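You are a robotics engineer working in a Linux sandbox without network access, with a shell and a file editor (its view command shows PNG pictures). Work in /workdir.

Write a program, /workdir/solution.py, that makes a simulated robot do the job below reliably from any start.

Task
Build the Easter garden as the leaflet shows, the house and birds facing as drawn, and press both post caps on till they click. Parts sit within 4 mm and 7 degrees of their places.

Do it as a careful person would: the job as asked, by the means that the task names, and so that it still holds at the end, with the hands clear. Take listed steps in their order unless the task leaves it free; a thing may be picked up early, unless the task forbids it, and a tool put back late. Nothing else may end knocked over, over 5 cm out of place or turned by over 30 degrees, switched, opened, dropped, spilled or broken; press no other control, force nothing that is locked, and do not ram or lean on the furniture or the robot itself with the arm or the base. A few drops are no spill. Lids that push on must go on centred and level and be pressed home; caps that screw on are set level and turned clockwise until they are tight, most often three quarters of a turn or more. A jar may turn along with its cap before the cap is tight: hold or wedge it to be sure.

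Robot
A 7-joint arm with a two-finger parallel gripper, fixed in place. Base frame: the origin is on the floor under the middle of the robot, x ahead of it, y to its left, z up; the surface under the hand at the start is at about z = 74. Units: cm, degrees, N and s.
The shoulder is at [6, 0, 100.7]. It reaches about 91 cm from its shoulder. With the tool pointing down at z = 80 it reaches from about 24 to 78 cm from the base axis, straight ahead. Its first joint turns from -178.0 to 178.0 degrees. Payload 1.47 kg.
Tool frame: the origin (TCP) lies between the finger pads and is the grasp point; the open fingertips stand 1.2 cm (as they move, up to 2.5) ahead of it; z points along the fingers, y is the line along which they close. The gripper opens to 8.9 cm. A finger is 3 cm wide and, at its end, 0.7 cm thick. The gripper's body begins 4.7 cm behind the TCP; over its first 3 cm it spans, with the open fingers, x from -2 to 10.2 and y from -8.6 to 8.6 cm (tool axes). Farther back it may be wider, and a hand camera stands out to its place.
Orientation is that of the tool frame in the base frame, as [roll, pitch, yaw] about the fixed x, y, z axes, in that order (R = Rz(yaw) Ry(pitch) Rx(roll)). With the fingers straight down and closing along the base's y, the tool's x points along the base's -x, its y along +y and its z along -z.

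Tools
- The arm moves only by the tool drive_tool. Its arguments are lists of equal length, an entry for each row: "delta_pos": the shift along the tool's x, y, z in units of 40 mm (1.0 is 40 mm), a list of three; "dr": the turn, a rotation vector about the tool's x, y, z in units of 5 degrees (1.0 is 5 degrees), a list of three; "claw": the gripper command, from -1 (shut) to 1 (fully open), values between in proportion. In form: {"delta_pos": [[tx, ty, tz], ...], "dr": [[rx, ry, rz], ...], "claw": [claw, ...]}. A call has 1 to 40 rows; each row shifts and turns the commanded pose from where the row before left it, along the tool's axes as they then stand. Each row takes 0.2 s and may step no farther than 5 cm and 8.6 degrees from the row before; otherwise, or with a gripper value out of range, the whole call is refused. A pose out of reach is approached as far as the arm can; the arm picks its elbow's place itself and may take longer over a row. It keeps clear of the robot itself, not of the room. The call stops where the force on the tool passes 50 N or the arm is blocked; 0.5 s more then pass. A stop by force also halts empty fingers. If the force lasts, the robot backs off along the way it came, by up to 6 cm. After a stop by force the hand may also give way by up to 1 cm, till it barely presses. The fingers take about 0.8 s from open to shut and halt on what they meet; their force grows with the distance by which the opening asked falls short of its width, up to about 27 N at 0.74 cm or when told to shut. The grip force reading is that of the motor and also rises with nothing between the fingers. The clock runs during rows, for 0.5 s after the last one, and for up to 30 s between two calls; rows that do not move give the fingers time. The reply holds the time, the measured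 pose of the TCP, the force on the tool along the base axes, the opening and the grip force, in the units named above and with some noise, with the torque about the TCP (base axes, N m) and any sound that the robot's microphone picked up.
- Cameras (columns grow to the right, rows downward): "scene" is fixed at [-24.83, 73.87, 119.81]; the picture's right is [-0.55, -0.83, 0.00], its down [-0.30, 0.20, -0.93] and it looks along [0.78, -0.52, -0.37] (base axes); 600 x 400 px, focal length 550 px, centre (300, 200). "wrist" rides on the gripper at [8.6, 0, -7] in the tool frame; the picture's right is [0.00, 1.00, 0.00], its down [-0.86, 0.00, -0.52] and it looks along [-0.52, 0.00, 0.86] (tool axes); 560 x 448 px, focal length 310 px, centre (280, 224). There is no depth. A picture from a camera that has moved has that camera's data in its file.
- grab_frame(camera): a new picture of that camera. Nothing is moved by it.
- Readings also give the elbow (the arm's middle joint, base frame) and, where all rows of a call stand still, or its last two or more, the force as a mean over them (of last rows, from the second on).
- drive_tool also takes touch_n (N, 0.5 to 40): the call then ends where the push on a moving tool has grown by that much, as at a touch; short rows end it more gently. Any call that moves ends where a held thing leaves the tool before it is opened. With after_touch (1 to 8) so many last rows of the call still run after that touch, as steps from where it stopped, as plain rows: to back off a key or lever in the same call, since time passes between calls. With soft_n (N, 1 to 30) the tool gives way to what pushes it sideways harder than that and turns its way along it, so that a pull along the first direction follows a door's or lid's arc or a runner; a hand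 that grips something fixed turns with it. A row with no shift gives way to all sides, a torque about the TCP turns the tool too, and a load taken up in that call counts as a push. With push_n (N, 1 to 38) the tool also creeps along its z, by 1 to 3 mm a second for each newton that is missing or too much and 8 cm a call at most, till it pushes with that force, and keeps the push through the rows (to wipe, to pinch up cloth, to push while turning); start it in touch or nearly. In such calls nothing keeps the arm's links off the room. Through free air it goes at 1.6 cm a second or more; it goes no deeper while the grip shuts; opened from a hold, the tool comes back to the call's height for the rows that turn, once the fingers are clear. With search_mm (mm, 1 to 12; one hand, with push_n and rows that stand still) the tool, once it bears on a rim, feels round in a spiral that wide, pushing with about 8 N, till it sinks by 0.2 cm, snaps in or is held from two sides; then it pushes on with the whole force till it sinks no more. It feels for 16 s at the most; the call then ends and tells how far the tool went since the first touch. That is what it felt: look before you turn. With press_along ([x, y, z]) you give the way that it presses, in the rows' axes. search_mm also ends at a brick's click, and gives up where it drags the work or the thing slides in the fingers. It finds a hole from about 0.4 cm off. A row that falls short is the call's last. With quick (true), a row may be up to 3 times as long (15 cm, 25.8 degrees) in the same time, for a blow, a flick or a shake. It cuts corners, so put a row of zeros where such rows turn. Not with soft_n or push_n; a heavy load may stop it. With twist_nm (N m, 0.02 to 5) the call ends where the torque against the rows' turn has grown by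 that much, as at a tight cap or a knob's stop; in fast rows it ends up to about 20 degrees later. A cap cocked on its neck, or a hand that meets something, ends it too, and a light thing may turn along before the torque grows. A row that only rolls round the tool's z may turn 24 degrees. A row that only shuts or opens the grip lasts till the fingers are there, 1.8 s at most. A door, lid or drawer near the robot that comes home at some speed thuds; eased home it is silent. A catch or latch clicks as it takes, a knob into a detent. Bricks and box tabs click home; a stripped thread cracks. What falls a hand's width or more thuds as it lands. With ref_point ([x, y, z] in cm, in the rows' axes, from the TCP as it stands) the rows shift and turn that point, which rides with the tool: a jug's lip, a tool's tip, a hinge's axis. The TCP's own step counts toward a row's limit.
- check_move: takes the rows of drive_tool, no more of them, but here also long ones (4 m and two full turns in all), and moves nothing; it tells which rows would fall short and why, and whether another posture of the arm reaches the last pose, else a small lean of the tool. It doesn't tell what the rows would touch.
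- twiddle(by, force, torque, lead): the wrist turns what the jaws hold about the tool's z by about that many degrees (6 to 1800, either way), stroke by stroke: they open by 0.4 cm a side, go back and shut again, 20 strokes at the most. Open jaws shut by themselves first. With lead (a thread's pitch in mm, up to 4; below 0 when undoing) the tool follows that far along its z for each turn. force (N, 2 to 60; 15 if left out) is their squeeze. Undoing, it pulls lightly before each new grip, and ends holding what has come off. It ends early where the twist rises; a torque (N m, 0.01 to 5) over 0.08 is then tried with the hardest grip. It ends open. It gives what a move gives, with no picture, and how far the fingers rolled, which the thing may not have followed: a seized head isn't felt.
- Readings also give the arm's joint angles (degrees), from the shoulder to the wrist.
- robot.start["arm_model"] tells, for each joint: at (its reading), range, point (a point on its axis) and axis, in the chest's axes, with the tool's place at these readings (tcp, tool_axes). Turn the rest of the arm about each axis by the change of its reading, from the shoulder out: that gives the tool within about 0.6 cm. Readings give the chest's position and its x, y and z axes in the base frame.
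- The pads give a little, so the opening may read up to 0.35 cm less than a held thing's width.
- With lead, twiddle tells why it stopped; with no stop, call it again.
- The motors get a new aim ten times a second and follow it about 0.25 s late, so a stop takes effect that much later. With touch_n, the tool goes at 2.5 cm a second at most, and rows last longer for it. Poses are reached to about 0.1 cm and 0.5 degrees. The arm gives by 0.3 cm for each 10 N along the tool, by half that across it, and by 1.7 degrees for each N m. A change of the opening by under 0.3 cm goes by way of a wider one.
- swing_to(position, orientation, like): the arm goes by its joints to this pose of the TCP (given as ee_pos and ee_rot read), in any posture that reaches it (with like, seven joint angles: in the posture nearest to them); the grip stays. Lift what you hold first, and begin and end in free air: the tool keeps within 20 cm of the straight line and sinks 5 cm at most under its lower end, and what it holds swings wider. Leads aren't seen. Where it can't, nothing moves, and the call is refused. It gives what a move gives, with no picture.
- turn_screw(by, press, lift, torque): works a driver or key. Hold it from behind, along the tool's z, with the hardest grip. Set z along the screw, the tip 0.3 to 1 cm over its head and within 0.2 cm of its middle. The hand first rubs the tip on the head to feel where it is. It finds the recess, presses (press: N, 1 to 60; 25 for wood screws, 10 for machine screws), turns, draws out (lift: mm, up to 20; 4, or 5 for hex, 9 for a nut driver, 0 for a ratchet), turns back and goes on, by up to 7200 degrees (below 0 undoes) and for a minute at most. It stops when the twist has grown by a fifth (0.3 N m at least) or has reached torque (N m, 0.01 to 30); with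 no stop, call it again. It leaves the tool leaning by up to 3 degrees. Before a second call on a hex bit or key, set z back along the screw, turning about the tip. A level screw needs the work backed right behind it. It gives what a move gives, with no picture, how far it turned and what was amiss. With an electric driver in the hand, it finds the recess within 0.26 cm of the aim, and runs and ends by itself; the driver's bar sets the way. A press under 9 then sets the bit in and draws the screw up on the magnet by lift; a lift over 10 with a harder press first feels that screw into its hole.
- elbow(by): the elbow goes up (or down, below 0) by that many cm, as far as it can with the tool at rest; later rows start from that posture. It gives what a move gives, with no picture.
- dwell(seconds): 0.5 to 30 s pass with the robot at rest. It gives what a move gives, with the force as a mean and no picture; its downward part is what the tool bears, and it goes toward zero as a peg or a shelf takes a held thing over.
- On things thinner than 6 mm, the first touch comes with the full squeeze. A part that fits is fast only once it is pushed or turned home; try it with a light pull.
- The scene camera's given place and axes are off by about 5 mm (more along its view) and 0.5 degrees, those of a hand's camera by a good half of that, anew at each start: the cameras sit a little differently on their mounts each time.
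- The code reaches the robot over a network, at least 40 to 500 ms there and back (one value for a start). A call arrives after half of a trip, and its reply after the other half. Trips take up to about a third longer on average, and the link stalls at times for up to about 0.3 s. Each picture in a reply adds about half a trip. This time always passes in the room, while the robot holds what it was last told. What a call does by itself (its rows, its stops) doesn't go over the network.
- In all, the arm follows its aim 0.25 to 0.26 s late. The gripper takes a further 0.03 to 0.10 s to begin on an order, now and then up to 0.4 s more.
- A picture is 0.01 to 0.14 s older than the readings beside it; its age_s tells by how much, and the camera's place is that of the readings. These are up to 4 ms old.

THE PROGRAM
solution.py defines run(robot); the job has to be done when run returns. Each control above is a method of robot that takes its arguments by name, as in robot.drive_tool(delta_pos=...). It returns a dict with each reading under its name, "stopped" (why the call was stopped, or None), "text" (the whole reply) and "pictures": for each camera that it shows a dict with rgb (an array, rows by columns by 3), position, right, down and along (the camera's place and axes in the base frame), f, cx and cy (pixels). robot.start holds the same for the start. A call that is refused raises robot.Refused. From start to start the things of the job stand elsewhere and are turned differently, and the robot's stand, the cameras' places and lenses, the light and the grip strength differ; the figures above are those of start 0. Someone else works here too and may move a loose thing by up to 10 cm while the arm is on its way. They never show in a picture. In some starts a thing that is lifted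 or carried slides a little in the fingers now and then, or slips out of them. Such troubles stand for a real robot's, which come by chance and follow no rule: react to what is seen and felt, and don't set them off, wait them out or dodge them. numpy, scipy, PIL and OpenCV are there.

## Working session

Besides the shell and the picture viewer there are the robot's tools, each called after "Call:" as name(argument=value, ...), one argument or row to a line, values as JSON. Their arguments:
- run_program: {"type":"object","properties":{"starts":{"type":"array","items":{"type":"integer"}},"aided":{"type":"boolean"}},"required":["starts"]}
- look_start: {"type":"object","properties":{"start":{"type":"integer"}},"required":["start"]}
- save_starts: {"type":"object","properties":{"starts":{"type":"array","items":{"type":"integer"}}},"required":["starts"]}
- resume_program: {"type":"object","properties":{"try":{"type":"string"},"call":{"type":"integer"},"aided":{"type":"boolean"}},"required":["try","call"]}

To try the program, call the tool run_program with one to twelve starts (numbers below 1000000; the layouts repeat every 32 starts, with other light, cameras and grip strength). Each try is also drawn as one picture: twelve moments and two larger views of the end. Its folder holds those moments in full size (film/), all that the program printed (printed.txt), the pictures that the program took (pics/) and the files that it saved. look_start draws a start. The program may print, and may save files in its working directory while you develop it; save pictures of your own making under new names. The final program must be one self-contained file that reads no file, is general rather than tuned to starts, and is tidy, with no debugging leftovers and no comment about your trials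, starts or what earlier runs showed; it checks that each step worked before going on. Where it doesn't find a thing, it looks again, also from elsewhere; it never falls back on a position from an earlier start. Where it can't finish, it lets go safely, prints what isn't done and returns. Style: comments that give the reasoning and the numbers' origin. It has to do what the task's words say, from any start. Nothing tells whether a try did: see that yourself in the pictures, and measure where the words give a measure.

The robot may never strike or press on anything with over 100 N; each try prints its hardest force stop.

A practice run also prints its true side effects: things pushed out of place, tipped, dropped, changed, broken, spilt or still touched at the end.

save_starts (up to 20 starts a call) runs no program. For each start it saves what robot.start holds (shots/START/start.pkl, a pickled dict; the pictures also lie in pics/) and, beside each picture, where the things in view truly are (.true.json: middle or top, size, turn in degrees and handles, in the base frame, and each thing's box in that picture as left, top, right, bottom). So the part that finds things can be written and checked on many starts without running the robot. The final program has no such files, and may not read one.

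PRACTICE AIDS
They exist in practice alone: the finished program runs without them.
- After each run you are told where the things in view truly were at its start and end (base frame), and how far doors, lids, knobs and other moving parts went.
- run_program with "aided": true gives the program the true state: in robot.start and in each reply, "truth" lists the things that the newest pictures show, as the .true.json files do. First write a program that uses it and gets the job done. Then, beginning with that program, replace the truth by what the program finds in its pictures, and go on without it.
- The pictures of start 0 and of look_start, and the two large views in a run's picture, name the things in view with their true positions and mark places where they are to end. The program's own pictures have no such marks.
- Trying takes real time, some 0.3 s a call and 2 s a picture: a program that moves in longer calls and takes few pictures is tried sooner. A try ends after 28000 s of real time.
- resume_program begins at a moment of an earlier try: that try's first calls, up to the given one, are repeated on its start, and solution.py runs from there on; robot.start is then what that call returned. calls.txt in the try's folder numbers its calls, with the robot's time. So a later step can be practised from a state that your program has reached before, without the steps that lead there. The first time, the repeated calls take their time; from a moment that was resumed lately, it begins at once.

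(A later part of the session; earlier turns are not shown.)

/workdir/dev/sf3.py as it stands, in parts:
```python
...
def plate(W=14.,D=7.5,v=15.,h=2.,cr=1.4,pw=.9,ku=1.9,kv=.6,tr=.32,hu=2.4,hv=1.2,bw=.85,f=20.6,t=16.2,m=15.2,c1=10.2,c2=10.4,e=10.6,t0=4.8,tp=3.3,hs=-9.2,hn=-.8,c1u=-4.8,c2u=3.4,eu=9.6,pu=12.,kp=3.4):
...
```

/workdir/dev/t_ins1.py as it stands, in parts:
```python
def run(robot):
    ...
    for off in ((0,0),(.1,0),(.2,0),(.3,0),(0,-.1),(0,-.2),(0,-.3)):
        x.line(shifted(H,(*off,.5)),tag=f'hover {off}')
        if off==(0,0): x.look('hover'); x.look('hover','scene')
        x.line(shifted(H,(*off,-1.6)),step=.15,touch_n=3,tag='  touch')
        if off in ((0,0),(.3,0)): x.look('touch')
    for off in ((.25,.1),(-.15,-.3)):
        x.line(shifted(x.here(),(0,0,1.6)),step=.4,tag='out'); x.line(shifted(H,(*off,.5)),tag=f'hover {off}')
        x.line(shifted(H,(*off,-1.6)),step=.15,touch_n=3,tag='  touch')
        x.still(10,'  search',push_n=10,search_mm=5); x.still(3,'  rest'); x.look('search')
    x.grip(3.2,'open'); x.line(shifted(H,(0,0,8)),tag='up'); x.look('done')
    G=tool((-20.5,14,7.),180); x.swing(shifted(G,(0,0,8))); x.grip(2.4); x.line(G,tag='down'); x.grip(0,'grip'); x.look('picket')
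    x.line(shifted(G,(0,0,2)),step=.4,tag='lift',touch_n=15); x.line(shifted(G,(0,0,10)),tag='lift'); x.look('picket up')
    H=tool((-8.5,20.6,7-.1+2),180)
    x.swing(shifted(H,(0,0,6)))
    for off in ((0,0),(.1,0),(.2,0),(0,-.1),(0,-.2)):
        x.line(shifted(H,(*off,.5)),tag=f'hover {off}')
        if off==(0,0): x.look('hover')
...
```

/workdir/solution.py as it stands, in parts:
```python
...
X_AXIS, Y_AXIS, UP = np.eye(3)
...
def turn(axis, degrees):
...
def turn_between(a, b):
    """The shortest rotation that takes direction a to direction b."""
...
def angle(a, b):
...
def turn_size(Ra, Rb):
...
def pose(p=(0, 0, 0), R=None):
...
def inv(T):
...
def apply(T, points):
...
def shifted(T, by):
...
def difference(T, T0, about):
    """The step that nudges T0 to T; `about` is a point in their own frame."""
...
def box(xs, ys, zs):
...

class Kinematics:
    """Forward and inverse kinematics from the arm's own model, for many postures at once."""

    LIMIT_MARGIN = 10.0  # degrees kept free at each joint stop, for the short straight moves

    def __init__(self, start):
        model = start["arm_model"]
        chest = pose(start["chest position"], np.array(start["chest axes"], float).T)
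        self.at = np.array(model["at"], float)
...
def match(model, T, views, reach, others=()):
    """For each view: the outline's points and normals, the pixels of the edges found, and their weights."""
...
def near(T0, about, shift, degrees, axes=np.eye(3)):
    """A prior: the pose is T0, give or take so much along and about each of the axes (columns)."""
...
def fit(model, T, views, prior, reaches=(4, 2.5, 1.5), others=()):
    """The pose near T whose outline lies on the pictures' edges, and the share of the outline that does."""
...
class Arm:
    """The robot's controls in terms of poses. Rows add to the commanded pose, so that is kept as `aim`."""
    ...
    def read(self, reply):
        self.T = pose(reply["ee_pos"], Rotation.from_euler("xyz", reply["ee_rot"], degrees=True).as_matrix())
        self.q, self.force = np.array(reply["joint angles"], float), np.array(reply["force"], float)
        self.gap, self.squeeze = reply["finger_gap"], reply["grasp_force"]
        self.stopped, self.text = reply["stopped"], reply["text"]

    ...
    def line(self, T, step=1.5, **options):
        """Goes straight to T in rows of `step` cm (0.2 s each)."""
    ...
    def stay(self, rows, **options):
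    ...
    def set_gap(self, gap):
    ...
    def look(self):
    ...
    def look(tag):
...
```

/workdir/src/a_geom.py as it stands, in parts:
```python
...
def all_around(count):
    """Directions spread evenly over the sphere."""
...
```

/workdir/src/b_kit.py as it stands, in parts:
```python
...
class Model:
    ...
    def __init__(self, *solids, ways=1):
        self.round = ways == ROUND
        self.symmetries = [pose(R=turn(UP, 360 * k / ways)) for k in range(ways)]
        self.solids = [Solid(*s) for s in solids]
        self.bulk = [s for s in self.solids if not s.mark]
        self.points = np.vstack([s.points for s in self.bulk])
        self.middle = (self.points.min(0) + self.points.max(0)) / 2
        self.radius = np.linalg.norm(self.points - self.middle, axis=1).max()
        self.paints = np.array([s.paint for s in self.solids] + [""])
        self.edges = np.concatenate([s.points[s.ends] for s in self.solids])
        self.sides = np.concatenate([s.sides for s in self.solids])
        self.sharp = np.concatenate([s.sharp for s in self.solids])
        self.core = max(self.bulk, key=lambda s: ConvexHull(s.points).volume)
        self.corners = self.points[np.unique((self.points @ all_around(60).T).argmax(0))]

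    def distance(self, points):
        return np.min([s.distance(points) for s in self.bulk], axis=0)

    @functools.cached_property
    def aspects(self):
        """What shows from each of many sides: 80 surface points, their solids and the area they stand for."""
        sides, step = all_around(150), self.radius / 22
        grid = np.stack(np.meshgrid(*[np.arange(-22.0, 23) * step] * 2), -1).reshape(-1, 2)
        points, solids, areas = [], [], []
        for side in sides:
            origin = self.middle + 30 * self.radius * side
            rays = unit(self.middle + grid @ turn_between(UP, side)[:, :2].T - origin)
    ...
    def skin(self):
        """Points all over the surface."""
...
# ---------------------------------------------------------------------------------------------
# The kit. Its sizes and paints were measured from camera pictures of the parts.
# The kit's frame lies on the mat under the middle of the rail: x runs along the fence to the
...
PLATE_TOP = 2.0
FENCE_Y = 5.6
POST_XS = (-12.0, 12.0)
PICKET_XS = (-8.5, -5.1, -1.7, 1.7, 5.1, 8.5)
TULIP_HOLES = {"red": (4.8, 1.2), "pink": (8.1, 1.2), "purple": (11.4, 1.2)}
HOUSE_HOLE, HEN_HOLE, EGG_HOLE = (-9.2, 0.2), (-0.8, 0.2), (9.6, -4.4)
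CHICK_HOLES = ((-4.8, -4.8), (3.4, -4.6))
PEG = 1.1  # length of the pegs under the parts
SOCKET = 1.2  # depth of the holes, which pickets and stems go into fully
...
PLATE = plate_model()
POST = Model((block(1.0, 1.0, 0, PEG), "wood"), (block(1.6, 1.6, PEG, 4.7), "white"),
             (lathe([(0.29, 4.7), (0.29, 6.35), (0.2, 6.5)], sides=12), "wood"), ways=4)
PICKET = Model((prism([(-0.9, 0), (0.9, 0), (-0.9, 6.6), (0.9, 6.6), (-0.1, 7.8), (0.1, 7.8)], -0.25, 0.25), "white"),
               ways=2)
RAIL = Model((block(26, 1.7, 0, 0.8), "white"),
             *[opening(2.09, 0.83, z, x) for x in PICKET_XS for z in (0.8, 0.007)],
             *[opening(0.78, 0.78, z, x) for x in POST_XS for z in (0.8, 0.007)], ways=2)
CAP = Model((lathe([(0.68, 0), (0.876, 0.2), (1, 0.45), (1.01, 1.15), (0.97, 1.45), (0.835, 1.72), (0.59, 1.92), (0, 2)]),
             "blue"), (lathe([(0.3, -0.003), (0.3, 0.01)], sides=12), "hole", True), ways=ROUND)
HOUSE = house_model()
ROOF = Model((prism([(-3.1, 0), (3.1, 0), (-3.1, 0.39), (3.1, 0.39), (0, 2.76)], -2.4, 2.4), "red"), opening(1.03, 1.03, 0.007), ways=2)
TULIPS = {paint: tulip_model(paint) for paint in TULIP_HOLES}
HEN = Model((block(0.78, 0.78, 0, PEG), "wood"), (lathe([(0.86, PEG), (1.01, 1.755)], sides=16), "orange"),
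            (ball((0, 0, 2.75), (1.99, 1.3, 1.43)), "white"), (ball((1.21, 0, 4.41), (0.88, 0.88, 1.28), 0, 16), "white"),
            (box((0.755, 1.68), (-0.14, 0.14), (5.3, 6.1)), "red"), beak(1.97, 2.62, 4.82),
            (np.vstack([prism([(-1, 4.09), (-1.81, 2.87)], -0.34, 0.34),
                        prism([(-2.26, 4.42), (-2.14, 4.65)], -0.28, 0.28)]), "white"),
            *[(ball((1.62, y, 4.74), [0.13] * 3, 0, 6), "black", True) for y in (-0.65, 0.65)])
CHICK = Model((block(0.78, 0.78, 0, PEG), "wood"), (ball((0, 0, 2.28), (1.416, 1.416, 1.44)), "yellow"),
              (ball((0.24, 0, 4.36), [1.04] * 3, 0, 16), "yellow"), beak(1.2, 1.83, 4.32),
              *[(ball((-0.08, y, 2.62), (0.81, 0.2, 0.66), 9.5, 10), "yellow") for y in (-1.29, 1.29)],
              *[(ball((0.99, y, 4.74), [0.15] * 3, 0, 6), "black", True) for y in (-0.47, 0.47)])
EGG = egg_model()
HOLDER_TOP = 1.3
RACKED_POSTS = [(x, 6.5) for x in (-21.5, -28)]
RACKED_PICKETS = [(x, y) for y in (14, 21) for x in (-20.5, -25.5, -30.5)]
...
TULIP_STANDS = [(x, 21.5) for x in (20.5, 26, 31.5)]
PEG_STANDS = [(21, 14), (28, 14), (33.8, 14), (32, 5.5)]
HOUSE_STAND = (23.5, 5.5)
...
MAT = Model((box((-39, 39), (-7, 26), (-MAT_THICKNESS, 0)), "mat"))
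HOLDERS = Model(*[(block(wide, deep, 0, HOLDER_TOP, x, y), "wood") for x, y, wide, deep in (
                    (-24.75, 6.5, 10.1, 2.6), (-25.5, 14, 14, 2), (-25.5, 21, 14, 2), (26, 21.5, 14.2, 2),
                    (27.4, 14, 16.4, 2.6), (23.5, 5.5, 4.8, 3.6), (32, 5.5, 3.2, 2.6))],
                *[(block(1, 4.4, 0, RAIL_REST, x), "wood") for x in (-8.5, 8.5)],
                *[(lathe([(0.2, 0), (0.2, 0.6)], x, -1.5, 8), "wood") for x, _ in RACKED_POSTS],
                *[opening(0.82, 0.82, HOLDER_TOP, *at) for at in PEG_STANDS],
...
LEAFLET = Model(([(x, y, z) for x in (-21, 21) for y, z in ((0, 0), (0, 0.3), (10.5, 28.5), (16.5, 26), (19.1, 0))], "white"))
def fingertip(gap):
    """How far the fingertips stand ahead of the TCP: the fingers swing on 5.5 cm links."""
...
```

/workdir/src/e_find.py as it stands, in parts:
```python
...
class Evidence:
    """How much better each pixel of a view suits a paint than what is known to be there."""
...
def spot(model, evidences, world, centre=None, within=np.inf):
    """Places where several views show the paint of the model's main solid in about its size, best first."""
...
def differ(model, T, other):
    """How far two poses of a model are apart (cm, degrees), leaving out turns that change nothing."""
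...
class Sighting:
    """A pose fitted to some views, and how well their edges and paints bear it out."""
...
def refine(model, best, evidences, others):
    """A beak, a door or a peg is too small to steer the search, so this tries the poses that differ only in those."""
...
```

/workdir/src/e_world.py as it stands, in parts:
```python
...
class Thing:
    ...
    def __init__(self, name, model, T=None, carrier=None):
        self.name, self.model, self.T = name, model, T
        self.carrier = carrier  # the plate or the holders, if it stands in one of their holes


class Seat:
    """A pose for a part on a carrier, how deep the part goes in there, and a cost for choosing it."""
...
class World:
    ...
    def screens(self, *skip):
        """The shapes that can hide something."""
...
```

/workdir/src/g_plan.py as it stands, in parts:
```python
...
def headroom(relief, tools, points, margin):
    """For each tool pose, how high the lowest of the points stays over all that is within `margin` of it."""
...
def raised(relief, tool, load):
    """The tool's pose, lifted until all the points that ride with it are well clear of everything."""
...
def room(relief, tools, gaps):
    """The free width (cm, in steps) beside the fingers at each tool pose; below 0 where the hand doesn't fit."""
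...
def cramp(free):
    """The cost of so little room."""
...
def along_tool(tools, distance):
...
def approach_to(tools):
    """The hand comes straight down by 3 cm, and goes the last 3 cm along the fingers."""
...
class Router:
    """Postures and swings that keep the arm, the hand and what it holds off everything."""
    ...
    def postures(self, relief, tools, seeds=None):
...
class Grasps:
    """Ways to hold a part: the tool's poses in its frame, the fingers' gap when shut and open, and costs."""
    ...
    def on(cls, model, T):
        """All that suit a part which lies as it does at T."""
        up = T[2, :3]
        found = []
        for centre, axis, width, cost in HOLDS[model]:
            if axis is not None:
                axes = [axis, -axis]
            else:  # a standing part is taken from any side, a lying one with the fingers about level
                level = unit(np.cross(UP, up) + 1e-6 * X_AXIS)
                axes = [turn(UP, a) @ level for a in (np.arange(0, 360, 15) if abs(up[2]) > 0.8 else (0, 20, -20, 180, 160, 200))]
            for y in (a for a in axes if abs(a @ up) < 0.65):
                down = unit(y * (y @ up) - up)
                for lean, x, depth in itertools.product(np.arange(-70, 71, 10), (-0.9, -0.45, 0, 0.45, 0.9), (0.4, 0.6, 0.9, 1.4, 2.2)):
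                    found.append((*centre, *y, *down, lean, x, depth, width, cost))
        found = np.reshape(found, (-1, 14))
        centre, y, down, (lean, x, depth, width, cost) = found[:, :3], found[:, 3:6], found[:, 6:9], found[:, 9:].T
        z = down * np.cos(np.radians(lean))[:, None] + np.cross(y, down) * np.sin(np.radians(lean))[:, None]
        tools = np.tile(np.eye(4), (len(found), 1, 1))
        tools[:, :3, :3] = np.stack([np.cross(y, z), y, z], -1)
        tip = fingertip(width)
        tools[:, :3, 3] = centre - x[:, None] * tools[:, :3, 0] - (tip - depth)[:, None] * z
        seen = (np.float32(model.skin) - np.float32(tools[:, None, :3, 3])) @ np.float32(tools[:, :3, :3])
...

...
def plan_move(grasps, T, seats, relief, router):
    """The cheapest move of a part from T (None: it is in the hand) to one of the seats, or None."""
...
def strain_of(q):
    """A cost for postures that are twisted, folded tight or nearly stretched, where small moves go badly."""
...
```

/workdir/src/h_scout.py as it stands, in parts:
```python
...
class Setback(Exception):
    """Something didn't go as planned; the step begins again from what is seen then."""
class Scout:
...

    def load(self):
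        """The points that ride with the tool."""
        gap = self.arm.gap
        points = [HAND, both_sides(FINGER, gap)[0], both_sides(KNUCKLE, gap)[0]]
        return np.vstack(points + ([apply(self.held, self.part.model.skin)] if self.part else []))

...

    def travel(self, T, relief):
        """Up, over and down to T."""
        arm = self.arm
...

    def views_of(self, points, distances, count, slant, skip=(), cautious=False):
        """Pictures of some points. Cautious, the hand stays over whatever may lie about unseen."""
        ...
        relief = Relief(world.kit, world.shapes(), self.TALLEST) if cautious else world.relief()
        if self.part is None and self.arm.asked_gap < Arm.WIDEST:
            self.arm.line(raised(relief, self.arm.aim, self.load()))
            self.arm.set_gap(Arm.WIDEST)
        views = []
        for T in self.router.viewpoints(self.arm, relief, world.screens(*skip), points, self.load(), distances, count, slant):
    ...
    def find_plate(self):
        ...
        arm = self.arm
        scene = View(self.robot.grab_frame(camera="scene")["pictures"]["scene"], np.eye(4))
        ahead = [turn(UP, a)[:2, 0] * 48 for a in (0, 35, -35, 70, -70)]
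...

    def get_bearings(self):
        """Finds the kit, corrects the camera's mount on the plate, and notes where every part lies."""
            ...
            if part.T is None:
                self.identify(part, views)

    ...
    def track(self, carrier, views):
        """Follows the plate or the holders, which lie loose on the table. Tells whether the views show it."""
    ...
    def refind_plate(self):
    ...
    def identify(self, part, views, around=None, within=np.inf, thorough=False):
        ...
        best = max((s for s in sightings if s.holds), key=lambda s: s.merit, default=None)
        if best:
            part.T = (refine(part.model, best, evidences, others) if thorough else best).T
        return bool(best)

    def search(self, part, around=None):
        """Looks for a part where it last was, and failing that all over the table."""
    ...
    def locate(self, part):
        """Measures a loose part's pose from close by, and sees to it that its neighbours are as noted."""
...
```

```bash
cd /workdir; python3 - <<'E'
p='src/h_scout.py'; s=open(p).read()
s=s.replace('''    def load(self):
        """The points that ride with the tool."""
        gap = self.arm.gap
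        points''','''    def load(self, gap=None):
        """The points that ride with the tool."""
        gap = self.arm.gap if gap is None else gap
        points''')
s=s.replace('''    def travel(self, T, relief):''','''    def open_to(self, gap, relief):
        """Sets the empty fingers, high enough for them to meet nothing."""
        arm = self.arm
        if abs(arm.asked_gap - gap) > 0.01:
            clear = raised(relief, arm.aim, np.vstack([self.load(), self.load(gap)]))
            if clear[2, 3] > arm.aim[2, 3] + 1:
                arm.line(clear)
            arm.set_gap(gap)

    def travel(self, T, relief):''')
s=s.replace('''        if self.part is None and self.arm.asked_gap < Arm.WIDEST:
            self.arm.line(raised(relief, self.arm.aim, self.load()))
            self.arm.set_gap(Arm.WIDEST)
''','''        if self.part is None:
            self.open_to(Arm.WIDEST, relief)
''')
open(p,'w').write(s)
p='src/b_kit.py'; s=open(p).read()
s=s.replace('''        self.core = max(self.bulk, key=lambda s: ConvexHull(s.points).volume)
''','''        volumes = [ConvexHull(s.points).volume for s in self.bulk]
        self.core = self.bulk[np.argmax(volumes)]
        self.balance = np.average([s.points.mean(0) for s in self.bulk], axis=0, weights=volumes)
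''')
s=s.replace('''    def distance(self, points):
        return np.min([s.distance(points) for s in self.bulk], axis=0)
''','''    def distance(self, points):
        return np.min([s.distance(points) for s in self.bulk], axis=0)

    def settled(self, R):
        """The attitude into which it rolls from R on level ground: its weight sinks as long as it can."""
        ups = all_around(6000)
        heights, up = ((self.balance - self.points) @ ups.T).max(0), R[2]
        for _ in range(60):
            up = ups[np.where(ups @ up > np.cos(np.radians(4)), heights, np.inf).argmin()]
        return turn_between(R @ (UP if up[2] > 0.995 else up), UP) @ R
''')
open(p,'w').write(s)
E
cat > src/i_fit.py <<'E'


# ---------------------------------------------------------------------------------------------
# Picking up, setting in and pressing home
# ---------------------------------------------------------------------------------------------

class Fitter(Scout):
    """Carries out single moves, checking each stage by touch and by eye."""

    PUSH = 14.0  # N; a peg is a press fit that takes about 8 N
    HOME = 0.15  # cm that a part may stand proud, well inside the 0.4 that the task allows

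    def pick(self, part, move, views):
        arm, world, model = self.arm, self.world, part.model
        relief = world.relief()
        self.open_to(move.opening, relief)
        self.travel(approach_to(part.T @ move.tool), relief)
        self.last_look(part, views)
        tool = part.T @ move.tool
        arm.line(along_tool(tool, -3.0), step=1.0, touch_n=4)
        if not arm.stopped:
            arm.line(tool, step=0.5, touch_n=4)
        if np.linalg.norm(arm.T[:3, 3] - tool[:3, 3]) < 0.35:
            arm.set_gap(0)
            if -0.45 < arm.gap - move.width < 0.25:  # the pads give by up to 0.35 cm
                # The fingers have centred the part; along the pads it is where they found it.
                self.held = pose(apply(inv(arm.T), tool[:3, 3]) * [1, 0, 1]) @ inv(move.tool)
                self.part, self.lay, self.grip = part, part.T, arm.gap
                part.T = part.carrier = None
                arm.line(shifted(arm.aim, 1.5 * UP), step=0.4)
                return self.check_grip()
            arm.set_gap(max(move.opening, arm.gap + 0.5))
        part.carrier = None
        part.shunned.append(tool)
        self.withdraw()
        raise Setback("the fingers didn't get it")

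    def last_look(self, part, views):
        """Someone may have moved the part while the arm was on its way."""
        world, model, view = self.world, part.model, self.arm.look()
        if part.carrier:
            self.track(part.carrier, [view])
        others = world.screens(part)
        seen = Sighting(model, part.T, [Evidence(view, world, [part])], others, near(part.T, model.middle, (0.2, 0.2, 0.02), (1, 1, 3)))
        shift, turned = differ(model, seen.T, part.T)
        if not seen.holds or shift > (0.4 if part.carrier else 0.2) or turned > 8:
            part.carrier = None
            raise Setback("it isn't where it was")
        part.T = fit(model, part.T, views + [view], near(part.T, model.middle, 0.1, 1), (1.5,), others)[0] if views else seen.T

    def check_grip(self):
        if self.arm.gap < 0.5 * self.grip:
            self.last_seen = apply(self.arm.T @ self.held, self.part.model.middle)
            self.part = None
            raise Setback("it slipped out of the fingers")

    def withdraw(self):
        self.arm.line(along_tool(self.arm.aim, -3.0), step=0.75)
        self.arm.line(shifted(self.arm.aim, 3 * UP))

    def regard(self, carrier):
        """One picture tells how the part sits in the fingers, and where the carrier below it is."""
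        arm, model, view = self.arm, self.part.model, self.arm.look()
        found = carrier is self.world.mat or self.track(carrier, [view])
        evidences, axes = [Evidence(view, self.world)], arm.T[:3, :3]
        pinch = arm.T @ pose((0, 0, fingertip(arm.gap) - 1))
        T, centre = arm.T @ self.held, apply(inv(arm.T @ self.held), pinch[:3, 3])

        def sighting(guess, shift, degrees):
            return Sighting(model, guess, evidences, (), near(guess, centre, (shift, 0.02, shift), degrees, axes))

        best = sighting(T, 0.04, (1.5, 1.5, 1.5))
        guesses = [shifted(pinch @ pose(R=turn(Y_AXIS, a)) @ inv(pinch) @ T, -drop * UP) for a in (0, -10, 10, -25, 25) for drop in (0, 0.4, 0.9)]
        guesses += [] if model.round else [T @ pose(R=turn(UP, a)) for a in (-30, -15, 15, 30, 45)]
        slid = max((sighting(guess, 0.2, (3, 8, 8)) for guess in guesses), key=lambda s: s.merit)
        self.dbg = best, slid, T
        if slid.merit > best.merit + 0.3 * best.area:
            best = slid
        self.held = inv(arm.T) @ best.T
        return found

    def settle(self, T):
        """Goes to T and takes out what the joints' friction leaves over."""
        arm = self.arm
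        arm.line(T, step=0.5, touch_n=4)
        for _ in range(3):
            corners = apply(self.held, self.part.model.corners)
            if arm.stopped or np.abs(apply(arm.T, corners) - apply(T, corners))[:, :2].max() < 0.05:
                break
            arm.line(T @ inv(arm.T) @ arm.aim)

    def place(self, move, seats):
        """Takes the held part to one of the seats and lets go of it there. Gives that seat."""
        arm, world = self.arm, self.world
        for _ in range(3):
            relief = world.relief()
            self.travel(raised(relief, move.seat.T @ inv(self.held), self.load()), relief)
            self.check_grip()
            if not self.regard(move.seat.carrier):
                if move.seat.carrier is not world.plate:
                    raise Setback("the holder doesn't show")
                self.refind_plate()
                continue
            # With the part as it really sits, another of the seats may suit the hand better.
            now = (arm.T @ self.held)[:3, :3]
            nearby = [Seat(s.carrier, s.on_carrier, s.depth, s.cost + turn_size(s.T[:3, :3], now) / 30) for s in seats]
            move = plan_move(Grasps([inv(self.held)], [move.width], [move.opening], [0.0]), None, nearby, relief, self.router)
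            if move is None:
                raise Setback("it sits too badly in the fingers")
            above = raised(relief, move.seat.T @ inv(self.held), self.load())
            if turn_size(above[:3, :3], arm.aim[:3, :3]) > 25 or np.linalg.norm(above[:3, 3] - arm.aim[:3, 3]) > 4:
                continue
            arm.line(above)
            if self.insert(move.seat):
                self.let_go(move.opening, move.seat.carrier)
                return move.seat
        raise Setback("it didn't go in")

    def insert(self, seat):
        """From straight above, lowers the part into its seat. Tells whether it went in."""
        arm = self.arm

        def tool(height):
            return shifted(seat.T @ inv(self.held), height * UP)

        def proud():
            return (arm.T @ self.held)[2, 3] - seat.T[2, 3]

        arm.line(tool(seat.depth + 0.5), step=0.5, touch_n=4)
        self.check_grip()
        if seat.depth == 0:
            if not arm.stopped:
                arm.line(tool(-0.4), step=0.1, touch_n=2)
            return proud() < 0.8
        if arm.stopped:
            return False
        self.regard(seat.carrier)
        self.settle(tool(seat.depth + 0.2))
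        arm.line(shifted(arm.aim, -(seat.depth + 1.0) * UP), step=0.15, touch_n=self.PUSH)
        if proud() > seat.depth - 0.3:  # on the rim; once in the hole, a search would drag the plate about
            arm.stay(3, push_n=self.PUSH, search_mm=4, press_along=(-arm.T[2, :3]).tolist())
        self.check_grip()
        if proud() < seat.depth - 0.5:
            return True
        arm.line(shifted(arm.T, 1.5 * UP), step=0.4)
        return False

    def let_go(self, opening, carrier):
        arm, part = self.arm, self.part
        arm.line(arm.T)  # takes the load off, so that nothing springs when the fingers open
        part.T, part.carrier = arm.T @ self.held, None if carrier is self.world.mat else carrier
        self.part = None
        arm.set_gap(opening)
        self.withdraw()

    def standing(self, part, seat, views):
        """How high the views show the part over its seat; None if it doesn't stand there."""
        world, model = self.world, part.model
        self.track(seat.carrier, views)
        evidences, others = [Evidence(view, world, [part]) for view in views], world.screens(part)
        guesses = [shifted(seat.T, height * UP) for height in np.arange(0, seat.depth, 0.45)]
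        best = max((Sighting(model, T, evidences, others, near(T, (0, 0, 0), (0.04, 0.04, 0.4), 2)) for T in guesses), key=lambda s: s.merit)
        shift, turned = differ(model, best.T, shifted(seat.T, (best.T[2, 3] - seat.T[2, 3]) * UP))
        self.dbg = best
        if not best.holds or shift > 0.3 or turned > 5:
            return None
        part.T = best.T
        return best.T[2, 3] - seat.T[2, 3]

    def press(self, part, force):
        """Presses on the top of a part with the shut fingers. Gives the robot's reply at the push."""
        arm, relief = self.arm, self.world.relief()
        points = apply(part.T, part.model.points)
        top = points[points[:, 2] > points[:, 2].max() - 0.1]
        top = np.r_[top[:, :2].mean(0), top[:, 2].max()]
        down = [self.world.plate.T[:3, :3] @ turn(UP, a) @ turn(X_AXIS, 180) for a in range(0, 360, 15)]
        tools = np.array([pose(top + (fingertip(0) + 0.3) * UP, R) for R in down])
        q, good = self.router.postures(relief, tools)
        free = room(relief, tools, 0.0)
        cost = np.where(good & (free >= 0), cramp(free) + strain_of(q) + np.abs(q - arm.q).max(1) / 180, np.inf)
        if not np.isfinite(cost.min()):
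            raise Setback("there is no room to press it")
        tool = tools[cost.argmin()]
        self.open_to(0.0, relief)
        self.travel(tool, relief)
        arm.line(shifted(tool, -(1.5 + force * Arm.GIVE[2]) * UP), step=0.15, touch_n=force)
        reply = arm.text
        arm.line(shifted(tool, 5 * UP))
        return reply
E
cat > src/j_job.py <<'E'


# ---------------------------------------------------------------------------------------------
# The job
# ---------------------------------------------------------------------------------------------

def leaflet_steps():
    """In the leaflet's order: the part, its foot's pose on the plate, and how deep it goes in."""
    def at(xy, z, facing=0):
        return pose((*xy, z), turn(UP, facing))

    pegged, socketed = PLATE_TOP - PEG, PLATE_TOP - SOCKET
    shoulder = pegged + 4.7  # of the posts; the pickets' tips stand 3 cm higher, the posts' pins 1.8 cm
    return ([(POST, at((x, FENCE_Y), pegged), PEG) for x in POST_XS]
            + [(PICKET, at((x, FENCE_Y), socketed), SOCKET) for x in PICKET_XS]
            + [(RAIL, at((0, FENCE_Y), shoulder), 3.0)]
            + [(CAP, at((x, FENCE_Y), shoulder + 0.8), 1.0) for x in POST_XS]
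            + [(HOUSE, at(HOUSE_HOLE, pegged), PEG), (ROOF, at(HOUSE_HOLE, pegged + 5.69), PEG)]
            + [(TULIPS[paint], at(hole, socketed), SOCKET) for paint, hole in TULIP_HOLES.items()]
            + [(HEN, at(HEN_HOLE, pegged), PEG)]  # looks to the right
            + [(CHICK, at(hole, pegged, -90), PEG) for hole in CHICK_HOLES]  # look to the front
            + [(EGG, at(EGG_HOLE, pegged), PEG)])


# The holders in which a part can be stood up for a new grasp: their holes, the depth, and the ways that it fits.
STANDS = {POST: (RACKED_POSTS, PEG, 4), PICKET: (RACKED_PICKETS, SOCKET, 2), HOUSE: ([HOUSE_STAND], PEG, 2),
          **{model: (PEG_STANDS, PEG, 4) for model in (HEN, CHICK, EGG)},
          **{model: (TULIP_STANDS, SOCKET, 12) for model in TULIPS.values()}}


class Builder(Fitter):
    """Decides which move comes next, and starts over where one goes wrong."""

    DETOUR = 4.0  # what a second grasp costs, on the scale of a move's costs
    ATTEMPTS = 10

    def free_spots(self, relief):
        """The two roomiest places on the mat, away from the table's edge and at an easy reach."""
        kit = self.world.kit
        grid = apply(kit, box(np.arange(-34.0, 35), np.arange(-2.0, 22), (0,)))
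        cost = -sum((relief.at(grid, margin) < kit[2, 3] + 0.05) * 1.0 for margin in (1.5, 2.5, 3.5, 4.5, 6.0))
        cost += 0.15 * (relief.at(grid, 10.0) - kit[2, 3]) + abs(np.linalg.norm((grid - self.router.kinematics.shoulder)[:, :2], axis=1) - 48) / 12
        first = grid[cost.argmin()]
        return [first, grid[np.where(np.linalg.norm(grid - first, axis=1) > 10, cost, np.inf).argmin()]]

    def rests(self, model, R, relief):
        """Seats on the mat for a part in the attitude R, in every heading."""
        seats = []
        for rank, place in enumerate(self.free_spots(relief)):
            for heading in range(0, 360, 30):
                turned = turn(UP, heading) @ R
                T = pose(place - turned @ model.middle * [1, 1, 0] - (model.points @ turned[2]).min() * UP, turned)
                if headroom(relief, T[None], model.skin, 0.7)[0] > -0.05:
                    seats.append(Seat(self.world.mat, inv(self.world.mat.T) @ T, 0, 0.5 * rank))
        return seats

    def stands(self, model, relief):
        holes, depth, ways = STANDS.get(model, ((), 0, 0))
        seats = [Seat(self.world.holders, pose((*hole, HOLDER_TOP - depth), turn(UP, 360 * k / ways)), depth)
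                 for hole in holes for k in range(ways)]
        body = model.skin[model.skin[:, 2] > depth + 0.1]
        return [seat for seat in seats if min(headroom(relief, seat.T[None], points, 0.4)[0] for points in (body, [depth * UP])) > -0.05]

    def grasps_on(self, part):
        grasps = Grasps.on(part.model, part.T)
        for tool in part.shunned:
            grasps.cost += 4 * (turn_size((part.T @ grasps.tools)[:, :3, :3], tool[:3, :3]) < 20)
        return grasps

    def plan(self, part, seats):
        """The next move toward the seats, and all the seats that would do for that move; None if there is none."""
        model, relief, grasps = part.model, self.world.relief(part), self.grasps_on(part)
        direct = plan_move(grasps, part.T, seats, relief, self.router)
        if direct and direct.cost < 2 * self.DETOUR:
            return direct, seats
        # By way of a stand or a free spot; each is worth what the move from there to the seats would cost.
        lying = model.settled(part.T[:3, :3])
        attitudes = [lying] * int(lying[2, 2] < 0.99) + [np.eye(3)] * (model in (ROOF, CAP, RAIL, HOUSE))
        stops = []
        for group in [self.stands(model, relief)] + [self.rests(model, R, relief) for R in attitudes]:
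            onward = Grasps.on(model, group[0].T) if group else None
            known = {}
            for stop in group:
                key = tuple(stop.T[:3, :3].round(2).ravel()) if stop.depth == 0 else tuple(stop.T[:3, 3 if model.round else slice(4)].round(2).ravel())
                if key not in known:
                    known[key] = plan_move(onward, stop.T, seats[::2 if model.round else 1], relief, self.router)
                if known[key]:
                    stop.cost += self.DETOUR + known[key].cost
                    stops.append(stop)
        detour = plan_move(grasps, part.T, stops, relief, self.router)
        if direct and not (detour and detour.cost < direct.cost):
            return direct, seats
        if detour:
            return detour, stops
        return self.plan_aside(part)

    def plan_aside(self, part):
        """Any move to a free spot, as upright as can be."""
        model, relief, R = part.model, self.world.relief(part), part.T[:3, :3]
        stops, attitudes = self.stands(model, relief), []
        righting = np.cross(R[:, 2], UP) + 1e-3 * R[:, 1]
        for attempt in [R, *(turn(righting, a) @ R for a in (50, 100) if a < angle(R[:, 2], UP) + 10), *(R @ turn(UP, a) for a in (90, -90))]:
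            settled = model.settled(attempt)
            if all(angle(settled[2], other[2]) > 20 for other in attitudes):
                attitudes.append(settled)
                for stop in self.rests(model, settled, relief):
                    stop.cost += angle(settled[:, 2], UP) / 10 + 4 * (len(attitudes) == 1)
                    stops.append(stop)
        move = plan_move(self.grasps_on(part), part.T, stops, relief, self.router)
        return move and (move, stops)

    def clear_away(self, part):
        """Takes a part that is in the way to a free spot."""
        views = self.locate(part)
        planned = self.plan_aside(part)
        if planned:
            self.pick(part, planned[0], views)
            self.place(*planned)
        return bool(planned)

    def loose_near(self, points, distance, but):
        """The loose parts that come so near to the points, nearest first."""
        tree = cKDTree(points[:, :2])
        gaps = {p: tree.query(apply(p.T, p.model.skin)[:, :2])[0].min() for p in self.world.parts
                if p is not but and p.T is not None and p.carrier is None}
        return sorted((p for p in gaps if gaps[p] < distance), key=gaps.get)

    def advance(self, part, seats):
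        """Makes one move for the sake of a step. Gives the seat if the part is now in it."""
        for other in self.loose_near(apply(seats[0].T, part.model.skin), 0.5, part):
            if self.clear_away(other):
                return None
        views = [] if part.carrier else self.locate(part)
        planned = self.plan(part, seats)
        if not planned:
            if not any(self.clear_away(other) for other in self.loose_near(apply(part.T, part.model.skin), 8, part)):
                raise Setback("the hand can't get at it")
            return None
        self.pick(part, planned[0], views)
        seat = self.place(*planned)
        return seat if seat.carrier is self.world.plate else None

    def confirm(self, part, seat):
        """Sees that a part stands in its seat, and presses it home if it isn't."""
        for force in (20, 30, None):
            height = self.standing(part, seat, [self.arm.look()])
            if height is None or height > self.HOME:
                height = self.standing(part, seat, self.views_of(apply(seat.T, part.model.corners), (20, 25), 2, 45, [part]))
            if height is not None and height < self.HOME:
                return
            if height is None or force is None:
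                part.carrier = None
                raise Setback("it doesn't stand in its place")
            self.press(part, force)

    def recover(self):
        """Gets the hand empty and into free air."""
        if self.part is None:
            return
        try:
            self.check_grip()
            model, relief = self.part.model, self.world.relief()
            stops = self.stands(model, relief) + self.rests(model, model.settled(self.lay[:3, :3]), relief)
            grasp = Grasps([inv(self.held)], [self.arm.gap], [self.arm.gap + 1.2], [0.0])
            move = plan_move(grasp, None, stops, relief, self.router)
            if move:
                self.place(move, stops)
        except Setback as setback:
            print(f"While setting it down: {setback}.")
        if self.part:  # as it is, straight down on a free spot
            relief = self.world.relief()
            try:
                self.travel(raised(relief, pose(self.free_spots(relief)[0], self.arm.aim[:3, :3]), self.load()), relief)
            except Setback:
                pass
            self.arm.line(shifted(self.arm.aim, (self.world.kit[2, 3] - self.arm.aim[2, 3]) * UP), step=0.4, touch_n=3)
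            self.let_go(self.arm.gap + 1.2, self.world.mat)

    def do_step(self, model, on_plate, depth):
        """Gives the part that now stands there and its seat, or None."""
        world = self.world
        seats = [Seat(world.plate, on_plate @ S, depth) for S in model.symmetries]
        part = min((p for p in world.parts if p.model is model and p.carrier is not world.plate), key=lambda p: p.T is None)
        for _ in range(self.ATTEMPTS):
            try:
                seat = self.advance(part, seats)
                if seat:
                    self.confirm(part, seat)
                    if model is CAP:
                        self.press(part, 35)
                    return part, seat
            except Setback as setback:
                print(f"The {part.name}: {setback}.")
                self.recover()
        return None

    def build(self):
        self.get_bearings()
        for step in leaflet_steps():
            if not self.do_step(*step):
                return


def run(robot):
    Builder(robot).build()
E
python3 - <<'E'
p='/workdir/src/e_world.py'; s=open(p).read()
s=s.replace('''if it stands in one of their holes
''','''if it stands in one of their holes
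        self.shunned = []  # the tool's poses at grasps that failed
''')
open(p,'w').write(s)
E
cat > dev/hooks.py <<'E'


# ---- development hooks ----
import pickle, time, os, traceback, re, copy
np.set_printoptions(precision=2, suppress=True, linewidth=220)
LOG = open('log.txt', 'w'); T0 = time.time(); STATE = dict(calls=0, depth=0, job=None, pics=[])
ALL = [MAT, HOLDERS, PLATE, LEAFLET, POST, PICKET, RAIL, CAP, HOUSE, ROOF, HEN, CHICK, EGG, *TULIPS.values()]
def log(*a):
    LOG.write(f"[{STATE['calls']:4d} {time.time()-T0:5.0f}] " + '  ' * STATE['depth'] + ' '.join(map(str, a)) + '\n'); LOG.flush()
class Pk(pickle.Pickler):
    def persistent_id(self, o):
        if isinstance(o, Model): return ALL.index(o)
        if isinstance(o, Relief): return 'relief'
class Un(pickle.Unpickler):
    def persistent_load(self, i): return None if i == 'relief' else ALL[i]
    def find_class(self, m, n): return globals()[n] if n in ('World', 'Thing', 'Seat', 'Kinematics', 'View', 'Move') else super().find_class(m, n)
def kitp(T, m=None):
    w = STATE['job'].world; A = inv(w.kit) @ T
    return f"{apply(A, m.middle) if m else A[:3,3]} tilt {angle(A[:3,2],UP):.0f} yaw {np.degrees(np.arctan2(A[1,0],A[0,0])):.0f}"
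def snap(job):
    w = job.world
    return None if w is None else dict(things=[(t.name, ALL.index(t.model), t.T, None if t.carrier is None else t.carrier.name) for t in (w.mat, w.holders, w.plate, w.leaflet, *w.parts)],
                                       tint=w.tint, held=job.held if job.part else None, part=job.part and w.parts.index(job.part))
class Spy:
    def __init__(s, r): s.r = r; s.start = r.start; s.Refused = r.Refused
    def __getattr__(s, n):
        f = getattr(s.r, n)
        def g(**k):
            STATE['calls'] += 1
            try: o = f(**k)
            except s.r.Refused as e: log('REFUSED', n, e); raise
            job = STATE['job']
            if n == 'grab_frame':
                if job: STATE['pics'].append(dict(call=STATE['calls'], cam=k['camera'], pic={a: b for a, b in o['pictures'][k['camera']].items() if a != 'rgb'}, T=job.arm.T, gap=job.arm.gap, mount=job.arm.mount.copy(), snap=snap(job)))
            else:
                extra = [l for l in o['text'].split('\n') if not re.match(r'(time|ee_pos|ee_rot|force|torque|finger_gap|grasp_force|joint angles|elbow|chest)', l)]
                opts = {a: b for a, b in k.items() if a in ('touch_n', 'push_n', 'search_mm')}
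                if extra or o['stopped'] or np.linalg.norm(o['force']) > 3 or STATE.get('verbose'):
                    h = ''
                    if STATE.get('seat') and job.part: h = 'foot %s' % apply(inv(STATE['seat'].T) @ pose(o['ee_pos'], Rotation.from_euler('xyz', o['ee_rot'], degrees=True).as_matrix()) @ job.held, np.zeros(3))
                    log('.', n, opts, 'z', o['ee_pos'][2], 'F', o['force'], 'gap', o['finger_gap'], h, '|', (o['stopped'] or '')[:60], '|', ' '.join(extra)[:200])
            return o
        return g
def wrap(cls, name, before=None, after=None):
    f = getattr(cls, name)
    def g(self, *a, **k):
        if before:
            t = before(self, *a, **k)
            if t: log(name, t)
        STATE['depth'] += 1
        try: r = f(self, *a, **k)
        except Setback as e: log('SETBACK in', name, e); raise
        finally: STATE['depth'] -= 1
        if after:
            t = after(self, r, *a, **k)
            if t: log(name, '->', t)
        return r
    setattr(cls, name, g)
def sight(s): return f"sup {s.support:.2f} paint {s.paint:.1f} area {s.area:.1f} merit {s.merit:.1f}"
def movetxt(job, part, pl):
    if not pl: return 'NONE'
    m = pl[0]; K = job.world.kit; a, b = inv(K) @ part.T @ m.tool, inv(K) @ m.seat.T @ m.tool
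    return f"to {m.seat.carrier.name} {kitp(m.seat.T)} cost {m.cost:.1f} w {m.width} open {m.opening:.1f} lean {angle(a[:3,2],-UP):.0f}/{angle(b[:3,2],-UP):.0f} cam {a[:3,0].round(1)} {b[:3,0].round(1)} tcp {m.tool[:3,3]}"
def reg(job, r, c):
    b, s, T = job.dbg; A = job.arm.T[:3, :3]; m = job.part.model
    def d(X):
        e = difference(X, T, np.zeros(3)).reshape(2, 3) @ A; return f"{e[0]} {np.degrees(e[1]).round(1)}"
    return f"{r} kept {d(b.T)} {sight(b)} | slid {d(s.T)} {sight(s)} {'TAKEN' if np.allclose(job.arm.T @ job.held, s.T) else ''}"
def step_before(job, model, T, depth):
    n = STATE['step'] = STATE.get('step', -1) + 1
    with open(f'state{n:02d}.pkl', 'wb') as f:
        Pk(f).dump(dict(step=n, calls=STATE['calls'], world=job.world, kin=job.arm.kinematics, mount=job.arm.mount, camera=job.arm.camera, aim=job.arm.aim, asked=job.arm.asked_gap, q=job.arm.q, done=getattr(job, 'done', None)))
    pickle.dump(STATE['pics'], open('pics.pkl', 'wb'))
    return f"==== {n} {[p.name for p in job.world.parts if p.model is model][0]}"
def ins_before(job, seat): STATE['seat'] = seat; STATE['verbose'] = VERBOSE
def ins_after(job, r, seat): STATE['seat'] = None; STATE['verbose'] = False; return str(r)
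def track_before(job, c, v): STATE['was'] = c.T
def track_after(job, r, c, v):
    e = difference(c.T, STATE['was'], c.model.middle)
    if not r or np.abs(e[:2]).max() > 0.06 or abs(e[5]) > 0.004: return f"{c.name} {r} {e[:2]} {np.degrees(e[5]):.2f}"
wrap(Builder, 'do_step', step_before, lambda j, r, *a: None if r else 'FAILED')
wrap(Builder, 'plan', None, lambda j, r, p, s: movetxt(j, p, r))
wrap(Builder, 'plan_aside', None, lambda j, r, p: movetxt(j, p, r))
wrap(Builder, 'clear_away', lambda j, p: p.name)
wrap(Builder, 'recover', lambda j: 'holding' if j.part else None)
wrap(Scout, 'identify', None, lambda j, r, p, *a, **k: f"{p.name} {r} " + (kitp(p.T, p.model) + ' ' + sight(j.dbg) if r else ''))
wrap(Scout, 'search', lambda j, p, *a: p.name)
wrap(Scout, 'track', track_before, track_after)
wrap(Scout, 'get_bearings', None, lambda j, r: f"kit {j.world.kit[:3,3]} mount {j.arm.mount[:3,3]} leaflet {kitp(j.world.leaflet.T)}")
wrap(Fitter, 'pick', None, lambda j, r, p, m, v: f"gap {j.arm.gap} of {m.width} off {(j.held @ m.tool)[:3,3]}")
wrap(Fitter, 'last_look', lambda j, p, v: STATE.update(wasp=p.T), lambda j, r, p, v: f"{difference(p.T, STATE['wasp'], p.model.middle)[:3]} {sight(j.dbg)}")
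wrap(Fitter, 'regard', None, reg)
wrap(Fitter, 'insert', ins_before, ins_after)
wrap(Fitter, 'standing', None, lambda j, r, p, s, v: f"{r if r is None else round(r,2)} n{len(v)} {sight(j.dbg)} {difference(j.dbg.T, s.T, p.model.middle)[:3]} turn {differ(p.model, j.dbg.T, s.T)[1]:.1f}")
wrap(Fitter, 'press', lambda j, p, f: f"{p.name} {f}")
_run = run
def run(robot):
    spy = Spy(robot)
    try:
        if RESUME:
            st = Un(open(RESUME, 'rb')).load(); s0 = dict(robot.start)
            job = Builder.__new__(Builder); arm = Arm.__new__(Arm)
            arm.robot, arm.kinematics, arm.mount, arm.camera, arm.aim, arm.asked_gap = spy, st['kin'], st['mount'], st['camera'], st['aim'], st['asked']; arm.read(robot.start)
            job.robot, job.arm, job.rng, job.router, job.world, job.part, job.held = spy, arm, np.random.default_rng(0), Router(arm.kinematics), st['world'], None, None
            job.world.shift(job.world.plate, job.world.plate.T); STATE.update(job=job, calls=st['calls'], step=st['step'] - 1); job.done = st['done']
            steps = leaflet_steps()
            for k in (STEPS or range(st['step'], len(steps))):
                STATE['step'] = k - 1; job.do_step(*steps[k])
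        else:
            job = STATE['job'] = Builder(spy)
            if STEPS:
                job.get_bearings(); steps = leaflet_steps()
                for k in STEPS: STATE['step'] = k - 1; job.do_step(*steps[k])
            else: job.build()
    except Exception: log(traceback.format_exc()); print(traceback.format_exc()[-600:])
    pickle.dump(STATE['pics'], open('pics.pkl', 'wb')); log('end')
E
python3 - <<'E'
p='/workdir/src/h_scout.py'; s=open(p).read()
s=s.replace('''        if best:
            part.T = (refine(part.model, best, evidences, others) if thorough else best).T
''','''        if best:
            best = refine(part.model, best, evidences, others) if thorough else best
            part.T = best.T
            self.dbg = best
''')
open(p,'w').write(s)
p='/workdir/src/i_fit.py'; s=open(p).read()
s=s.replace('''        shift, turned = differ(model, seen.T, part.T)
''','''        shift, turned = differ(model, seen.T, part.T)
        self.dbg = seen
''')
open(p,'w').write(s)
E
cat > dev/mk.sh <<'E'
#!/bin/bash
# mk.sh [STEPS] [RESUME] [VERBOSE]
cd /workdir; printf '\nSTEPS=%s\nRESUME=%s\nVERBOSE=%s\n' "${1:-None}" "${2:-None}" "${3:-False}" > dev/cfg.py
cat src/*.py dev/cfg.py dev/hooks.py > solution.py; python3 -m py_compile solution.py; python3 -m pyflakes solution.py 2>/dev/null | head
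E
chmod +x dev/mk.sh; dev/mk.sh None None True
```

```text
(no output)
```

Call:
run_program(
  starts=[10],
)

```text
start 10: the program ran to its end; ended at 26 s after 22 calls; force stops 0; side effects: none; picture: runs/009_start10/film.png
truly, at the start (base frame, cm): fence picket middle [52.0, 18.5, 78.6], turned -90.0 degrees; fence picket middle [52.0, 13.5, 78.6], turned -90.0 degrees; fence picket middle [52.0, 8.5, 78.6], turned -90.0 degrees; fence picket middle [45.0, 18.5, 78.6], turned -90.0 degrees; fence picket middle [45.0, 13.5, 78.6], turned -90.0 degrees; fence picket middle [45.0, 8.5, 78.6], turned -90.0 degrees; fence post middle [37.5, 16.0, 78.0], turned -90.0 degrees; fence post middle [37.5, 9.5, 78.0], turned -90.0 degrees; fence rail middle [31.0, -12.0, 75.8], turned -90.0 degrees; hen house middle [30.5, -44.0, 78.0], turned 169.0 degrees; hen house roof middle [40.5, -48.3, 76.0], turned -180.0 degrees; wooden tulip middle [48.9, -51.1, 75.0], turned 36.0 degrees; wooden tulip middle [49.7, -41.1, 75.3], turned -19.0 degrees; wooden tulip middle [38.7, -38.7, 75.3], turned 100.0 degrees; wooden hen middle [25.6, -16.7, 77.7], turned 0.0 degrees; peg chick middle [30.0, -50.2, 77.3], turned 20.0 degrees
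truly, at the end (base frame, cm): fence picket middle [52.0, 18.5, 78.6], turned -90.0 degrees; fence picket middle [52.0, 13.5, 78.6], turned -90.0 degrees; fence picket middle [52.0, 8.5, 78.6], turned -90.0 degrees; fence picket middle [45.0, 18.5, 78.6], turned -90.0 degrees; fence picket middle [45.0, 13.5, 78.6], turned -90.0 degrees; fence picket middle [45.0, 8.5, 78.6], turned -90.0 degrees; fence post middle [37.5, 16.0, 78.0], turned -90.0 degrees; fence post middle [37.5, 9.5, 78.0], turned -90.0 degrees; fence rail middle [31.0, -12.0, 75.8], turned -90.0 degrees; hen house middle [30.5, -44.0, 78.0], turned 169.0 degrees; hen house roof middle [40.5, -48.3, 76.0], turned -180.0 degrees; wooden tulip middle [48.9, -51.1, 75.0], turned 36.0 degrees; wooden tulip middle [49.7, -41.1, 75.3], turned -19.0 degrees; wooden tulip middle [38.7, -38.7, 75.3], turned 100.0 degrees; wooden hen middle [25.6, -16.7, 77.7], turned 0.0 degrees; peg chick middle [30.0, -50.2, 77.3], turned 20.0 degrees
k)
  File "solution.py", line 1936, in step_before
    Pk(f).dump(dict(step=n, calls=STATE['calls'], world=job.world, kin=job.arm.kinematics, mount=job.arm.mount, camera=job.arm.camera, aim=job.arm.aim, asked=job.arm.asked_gap, q=job.arm.q, done=getattr(job, 'done', None)))
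    ~~~~~~~~~~^^^^^^^^^^^^^^^^^^^^^^^^^^^^^^^^^^^^^^^^^^^^^^^^^^^^^^^^^^^^^^^^^^^^^^^^^^^^^^^^^^^^^^^^^^^^^^^^^^^^^^^^^^^^^^^^^^^^^^^^^^^^^^^^^^^^^^^^^^^^^^^^^^^^^^^^^^^^^^^^^^^^^^^^^^^^^^^^^^^^^^^^^^^^^^^^^^^^^^^^^^^^^^^^^
_pickle.PicklingError: Can't pickle <class '<run_path>.World'>: import of module '<run_path>' failed
```

```bash
cd /workdir; cat runs/009_start10/log.txt | cut -c1-200 | head -30; python3 - <<'E'
p='/workdir/dev/hooks.py'; s=open(p).read()
s=s.replace("""        if isinstance(o, Relief): return 'relief'
""","""        if isinstance(o, Relief): return 'relief'
        if isinstance(o, type) and o in (World, Thing, Seat, Kinematics): return o.__name__
""").replace("return None if i == 'relief' else ALL[i]","return None if i == 'relief' else globals()[i] if isinstance(i, str) else ALL[i]")
s=s.replace("""    def find_class(self, m, n): return globals()[n] if n in ('World', 'Thing', 'Seat', 'Kinematics', 'View', 'Move') else super().find_class(m, n)
""","")
open(p,'w').write(s)
E
dev/mk.sh None None True
```

```text
[   4     4]   . drive_tool {} z 109.19 F [-0.9, -0.2, -0.6] gap 8.87  |  | mean force: [-0.24, -0.16, 0.15] joints allow a turn about the tool's z of: [150.0, -230.0]
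[  22    27]   identify -> roof True [36.26  9.5   1.41] tilt 0 yaw -89 sup 0.85 paint 2.5 area 219.4 merit 1117.0
[  22    28]   identify -> house True [31.99 -0.47  3.35] tilt 0 yaw -101 sup 0.89 paint 2.5 area 188.9 merit 986.2
[  22    29]   identify -> hen True [ 4.71 -5.36  3.07] tilt 0 yaw 90 sup 0.81 paint 1.8 area 79.9 merit 339.9
[  22    30]   identify -> chick True [31.97 33.33  2.14] tilt 0 yaw 128 sup 0.85 paint 2.7 area 33.9 merit 178.7
[  22    31]   identify -> chick True [38.21 -1.12  2.64] tilt 0 yaw -9 sup 0.74 paint 1.9 area 32.0 merit 132.3
[  22    32]   identify -> egg True [25.47 31.95  1.56] tilt 15 yaw -174 sup 0.81 paint 0.7 area 28.7 merit 90.0
[  22    34]   identify -> cap True [-0.57 -8.89  0.41] tilt 74 yaw -176 sup 0.87 paint 1.7 area 34.0 merit 148.0
[  22    35]   identify -> cap True [-26.69 -10.28   0.38] tilt 82 yaw -53 sup 0.86 paint 1.9 area 20.9 merit 94.1
[  22    36]   identify -> red tulip True [39.22 17.93  0.4 ] tilt 91 yaw 127 sup 0.78 paint 1.7 area 62.0 merit 252.4
[  22    37]   identify -> pink tulip True [29.13 18.65  0.74] tilt 83 yaw 66 sup 0.88 paint 2.7 area 67.5 merit 361.6
[  22    38]   identify -> purple tulip True [26.69  7.73  0.73] tilt 83 yaw -169 sup 0.82 paint 2.3 area 82.7 merit 396.8
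[  22    38] get_bearings -> kit [ 30.95 -12.    74.62] mount [-0.34 -0.06  0.46] leaflet [-6.59 30.97 -0.6 ] tilt 0 yaw -5
[  22    38] Traceback (most recent call last):
  File "solution.py", line 1978, in run
    else: job.build()
          ~~~~~~~~~^^
  File "solution.py", line 1855, in build
    if not self.do_step(*step):
           ~~~~~~~~~~~~^^^^^^^
  File "solution.py", line 1912, in g
    t = before(self, *a, **k)
  File "solution.py", line 1936, in step_before
    Pk(f).dump(dict(step=n, calls=STATE['calls'], world=job.world, kin=job.arm.kinematics, mount=job.arm.mount, camera=job.arm.camera, aim=job.arm.aim, asked=job.arm.asked_gap, q=job.arm.q, done=getat
    ~~~~~~~~~~^^^^^^^^^^^^^^^^^^^^^^^^^^^^^^^^^^^^^^^^^^^^^^^^^^^^^^^^^^^^^^^^^^^^^^^^^^^^^^^^^^^^^^^^^^^^^^^^^^^^^^^^^^^^^^^^^^^^^^^^^^^^^^^^^^^^^^^^^^^^^^^^^^^^^^^^^^^^^^^^^^^^^^^^^^^^^^^^^^^^^^^^^^
_pickle.PicklingError: Can't pickle <class '<run_path>.World'>: import of module '<run_path>' failed

[  22    38] end
```

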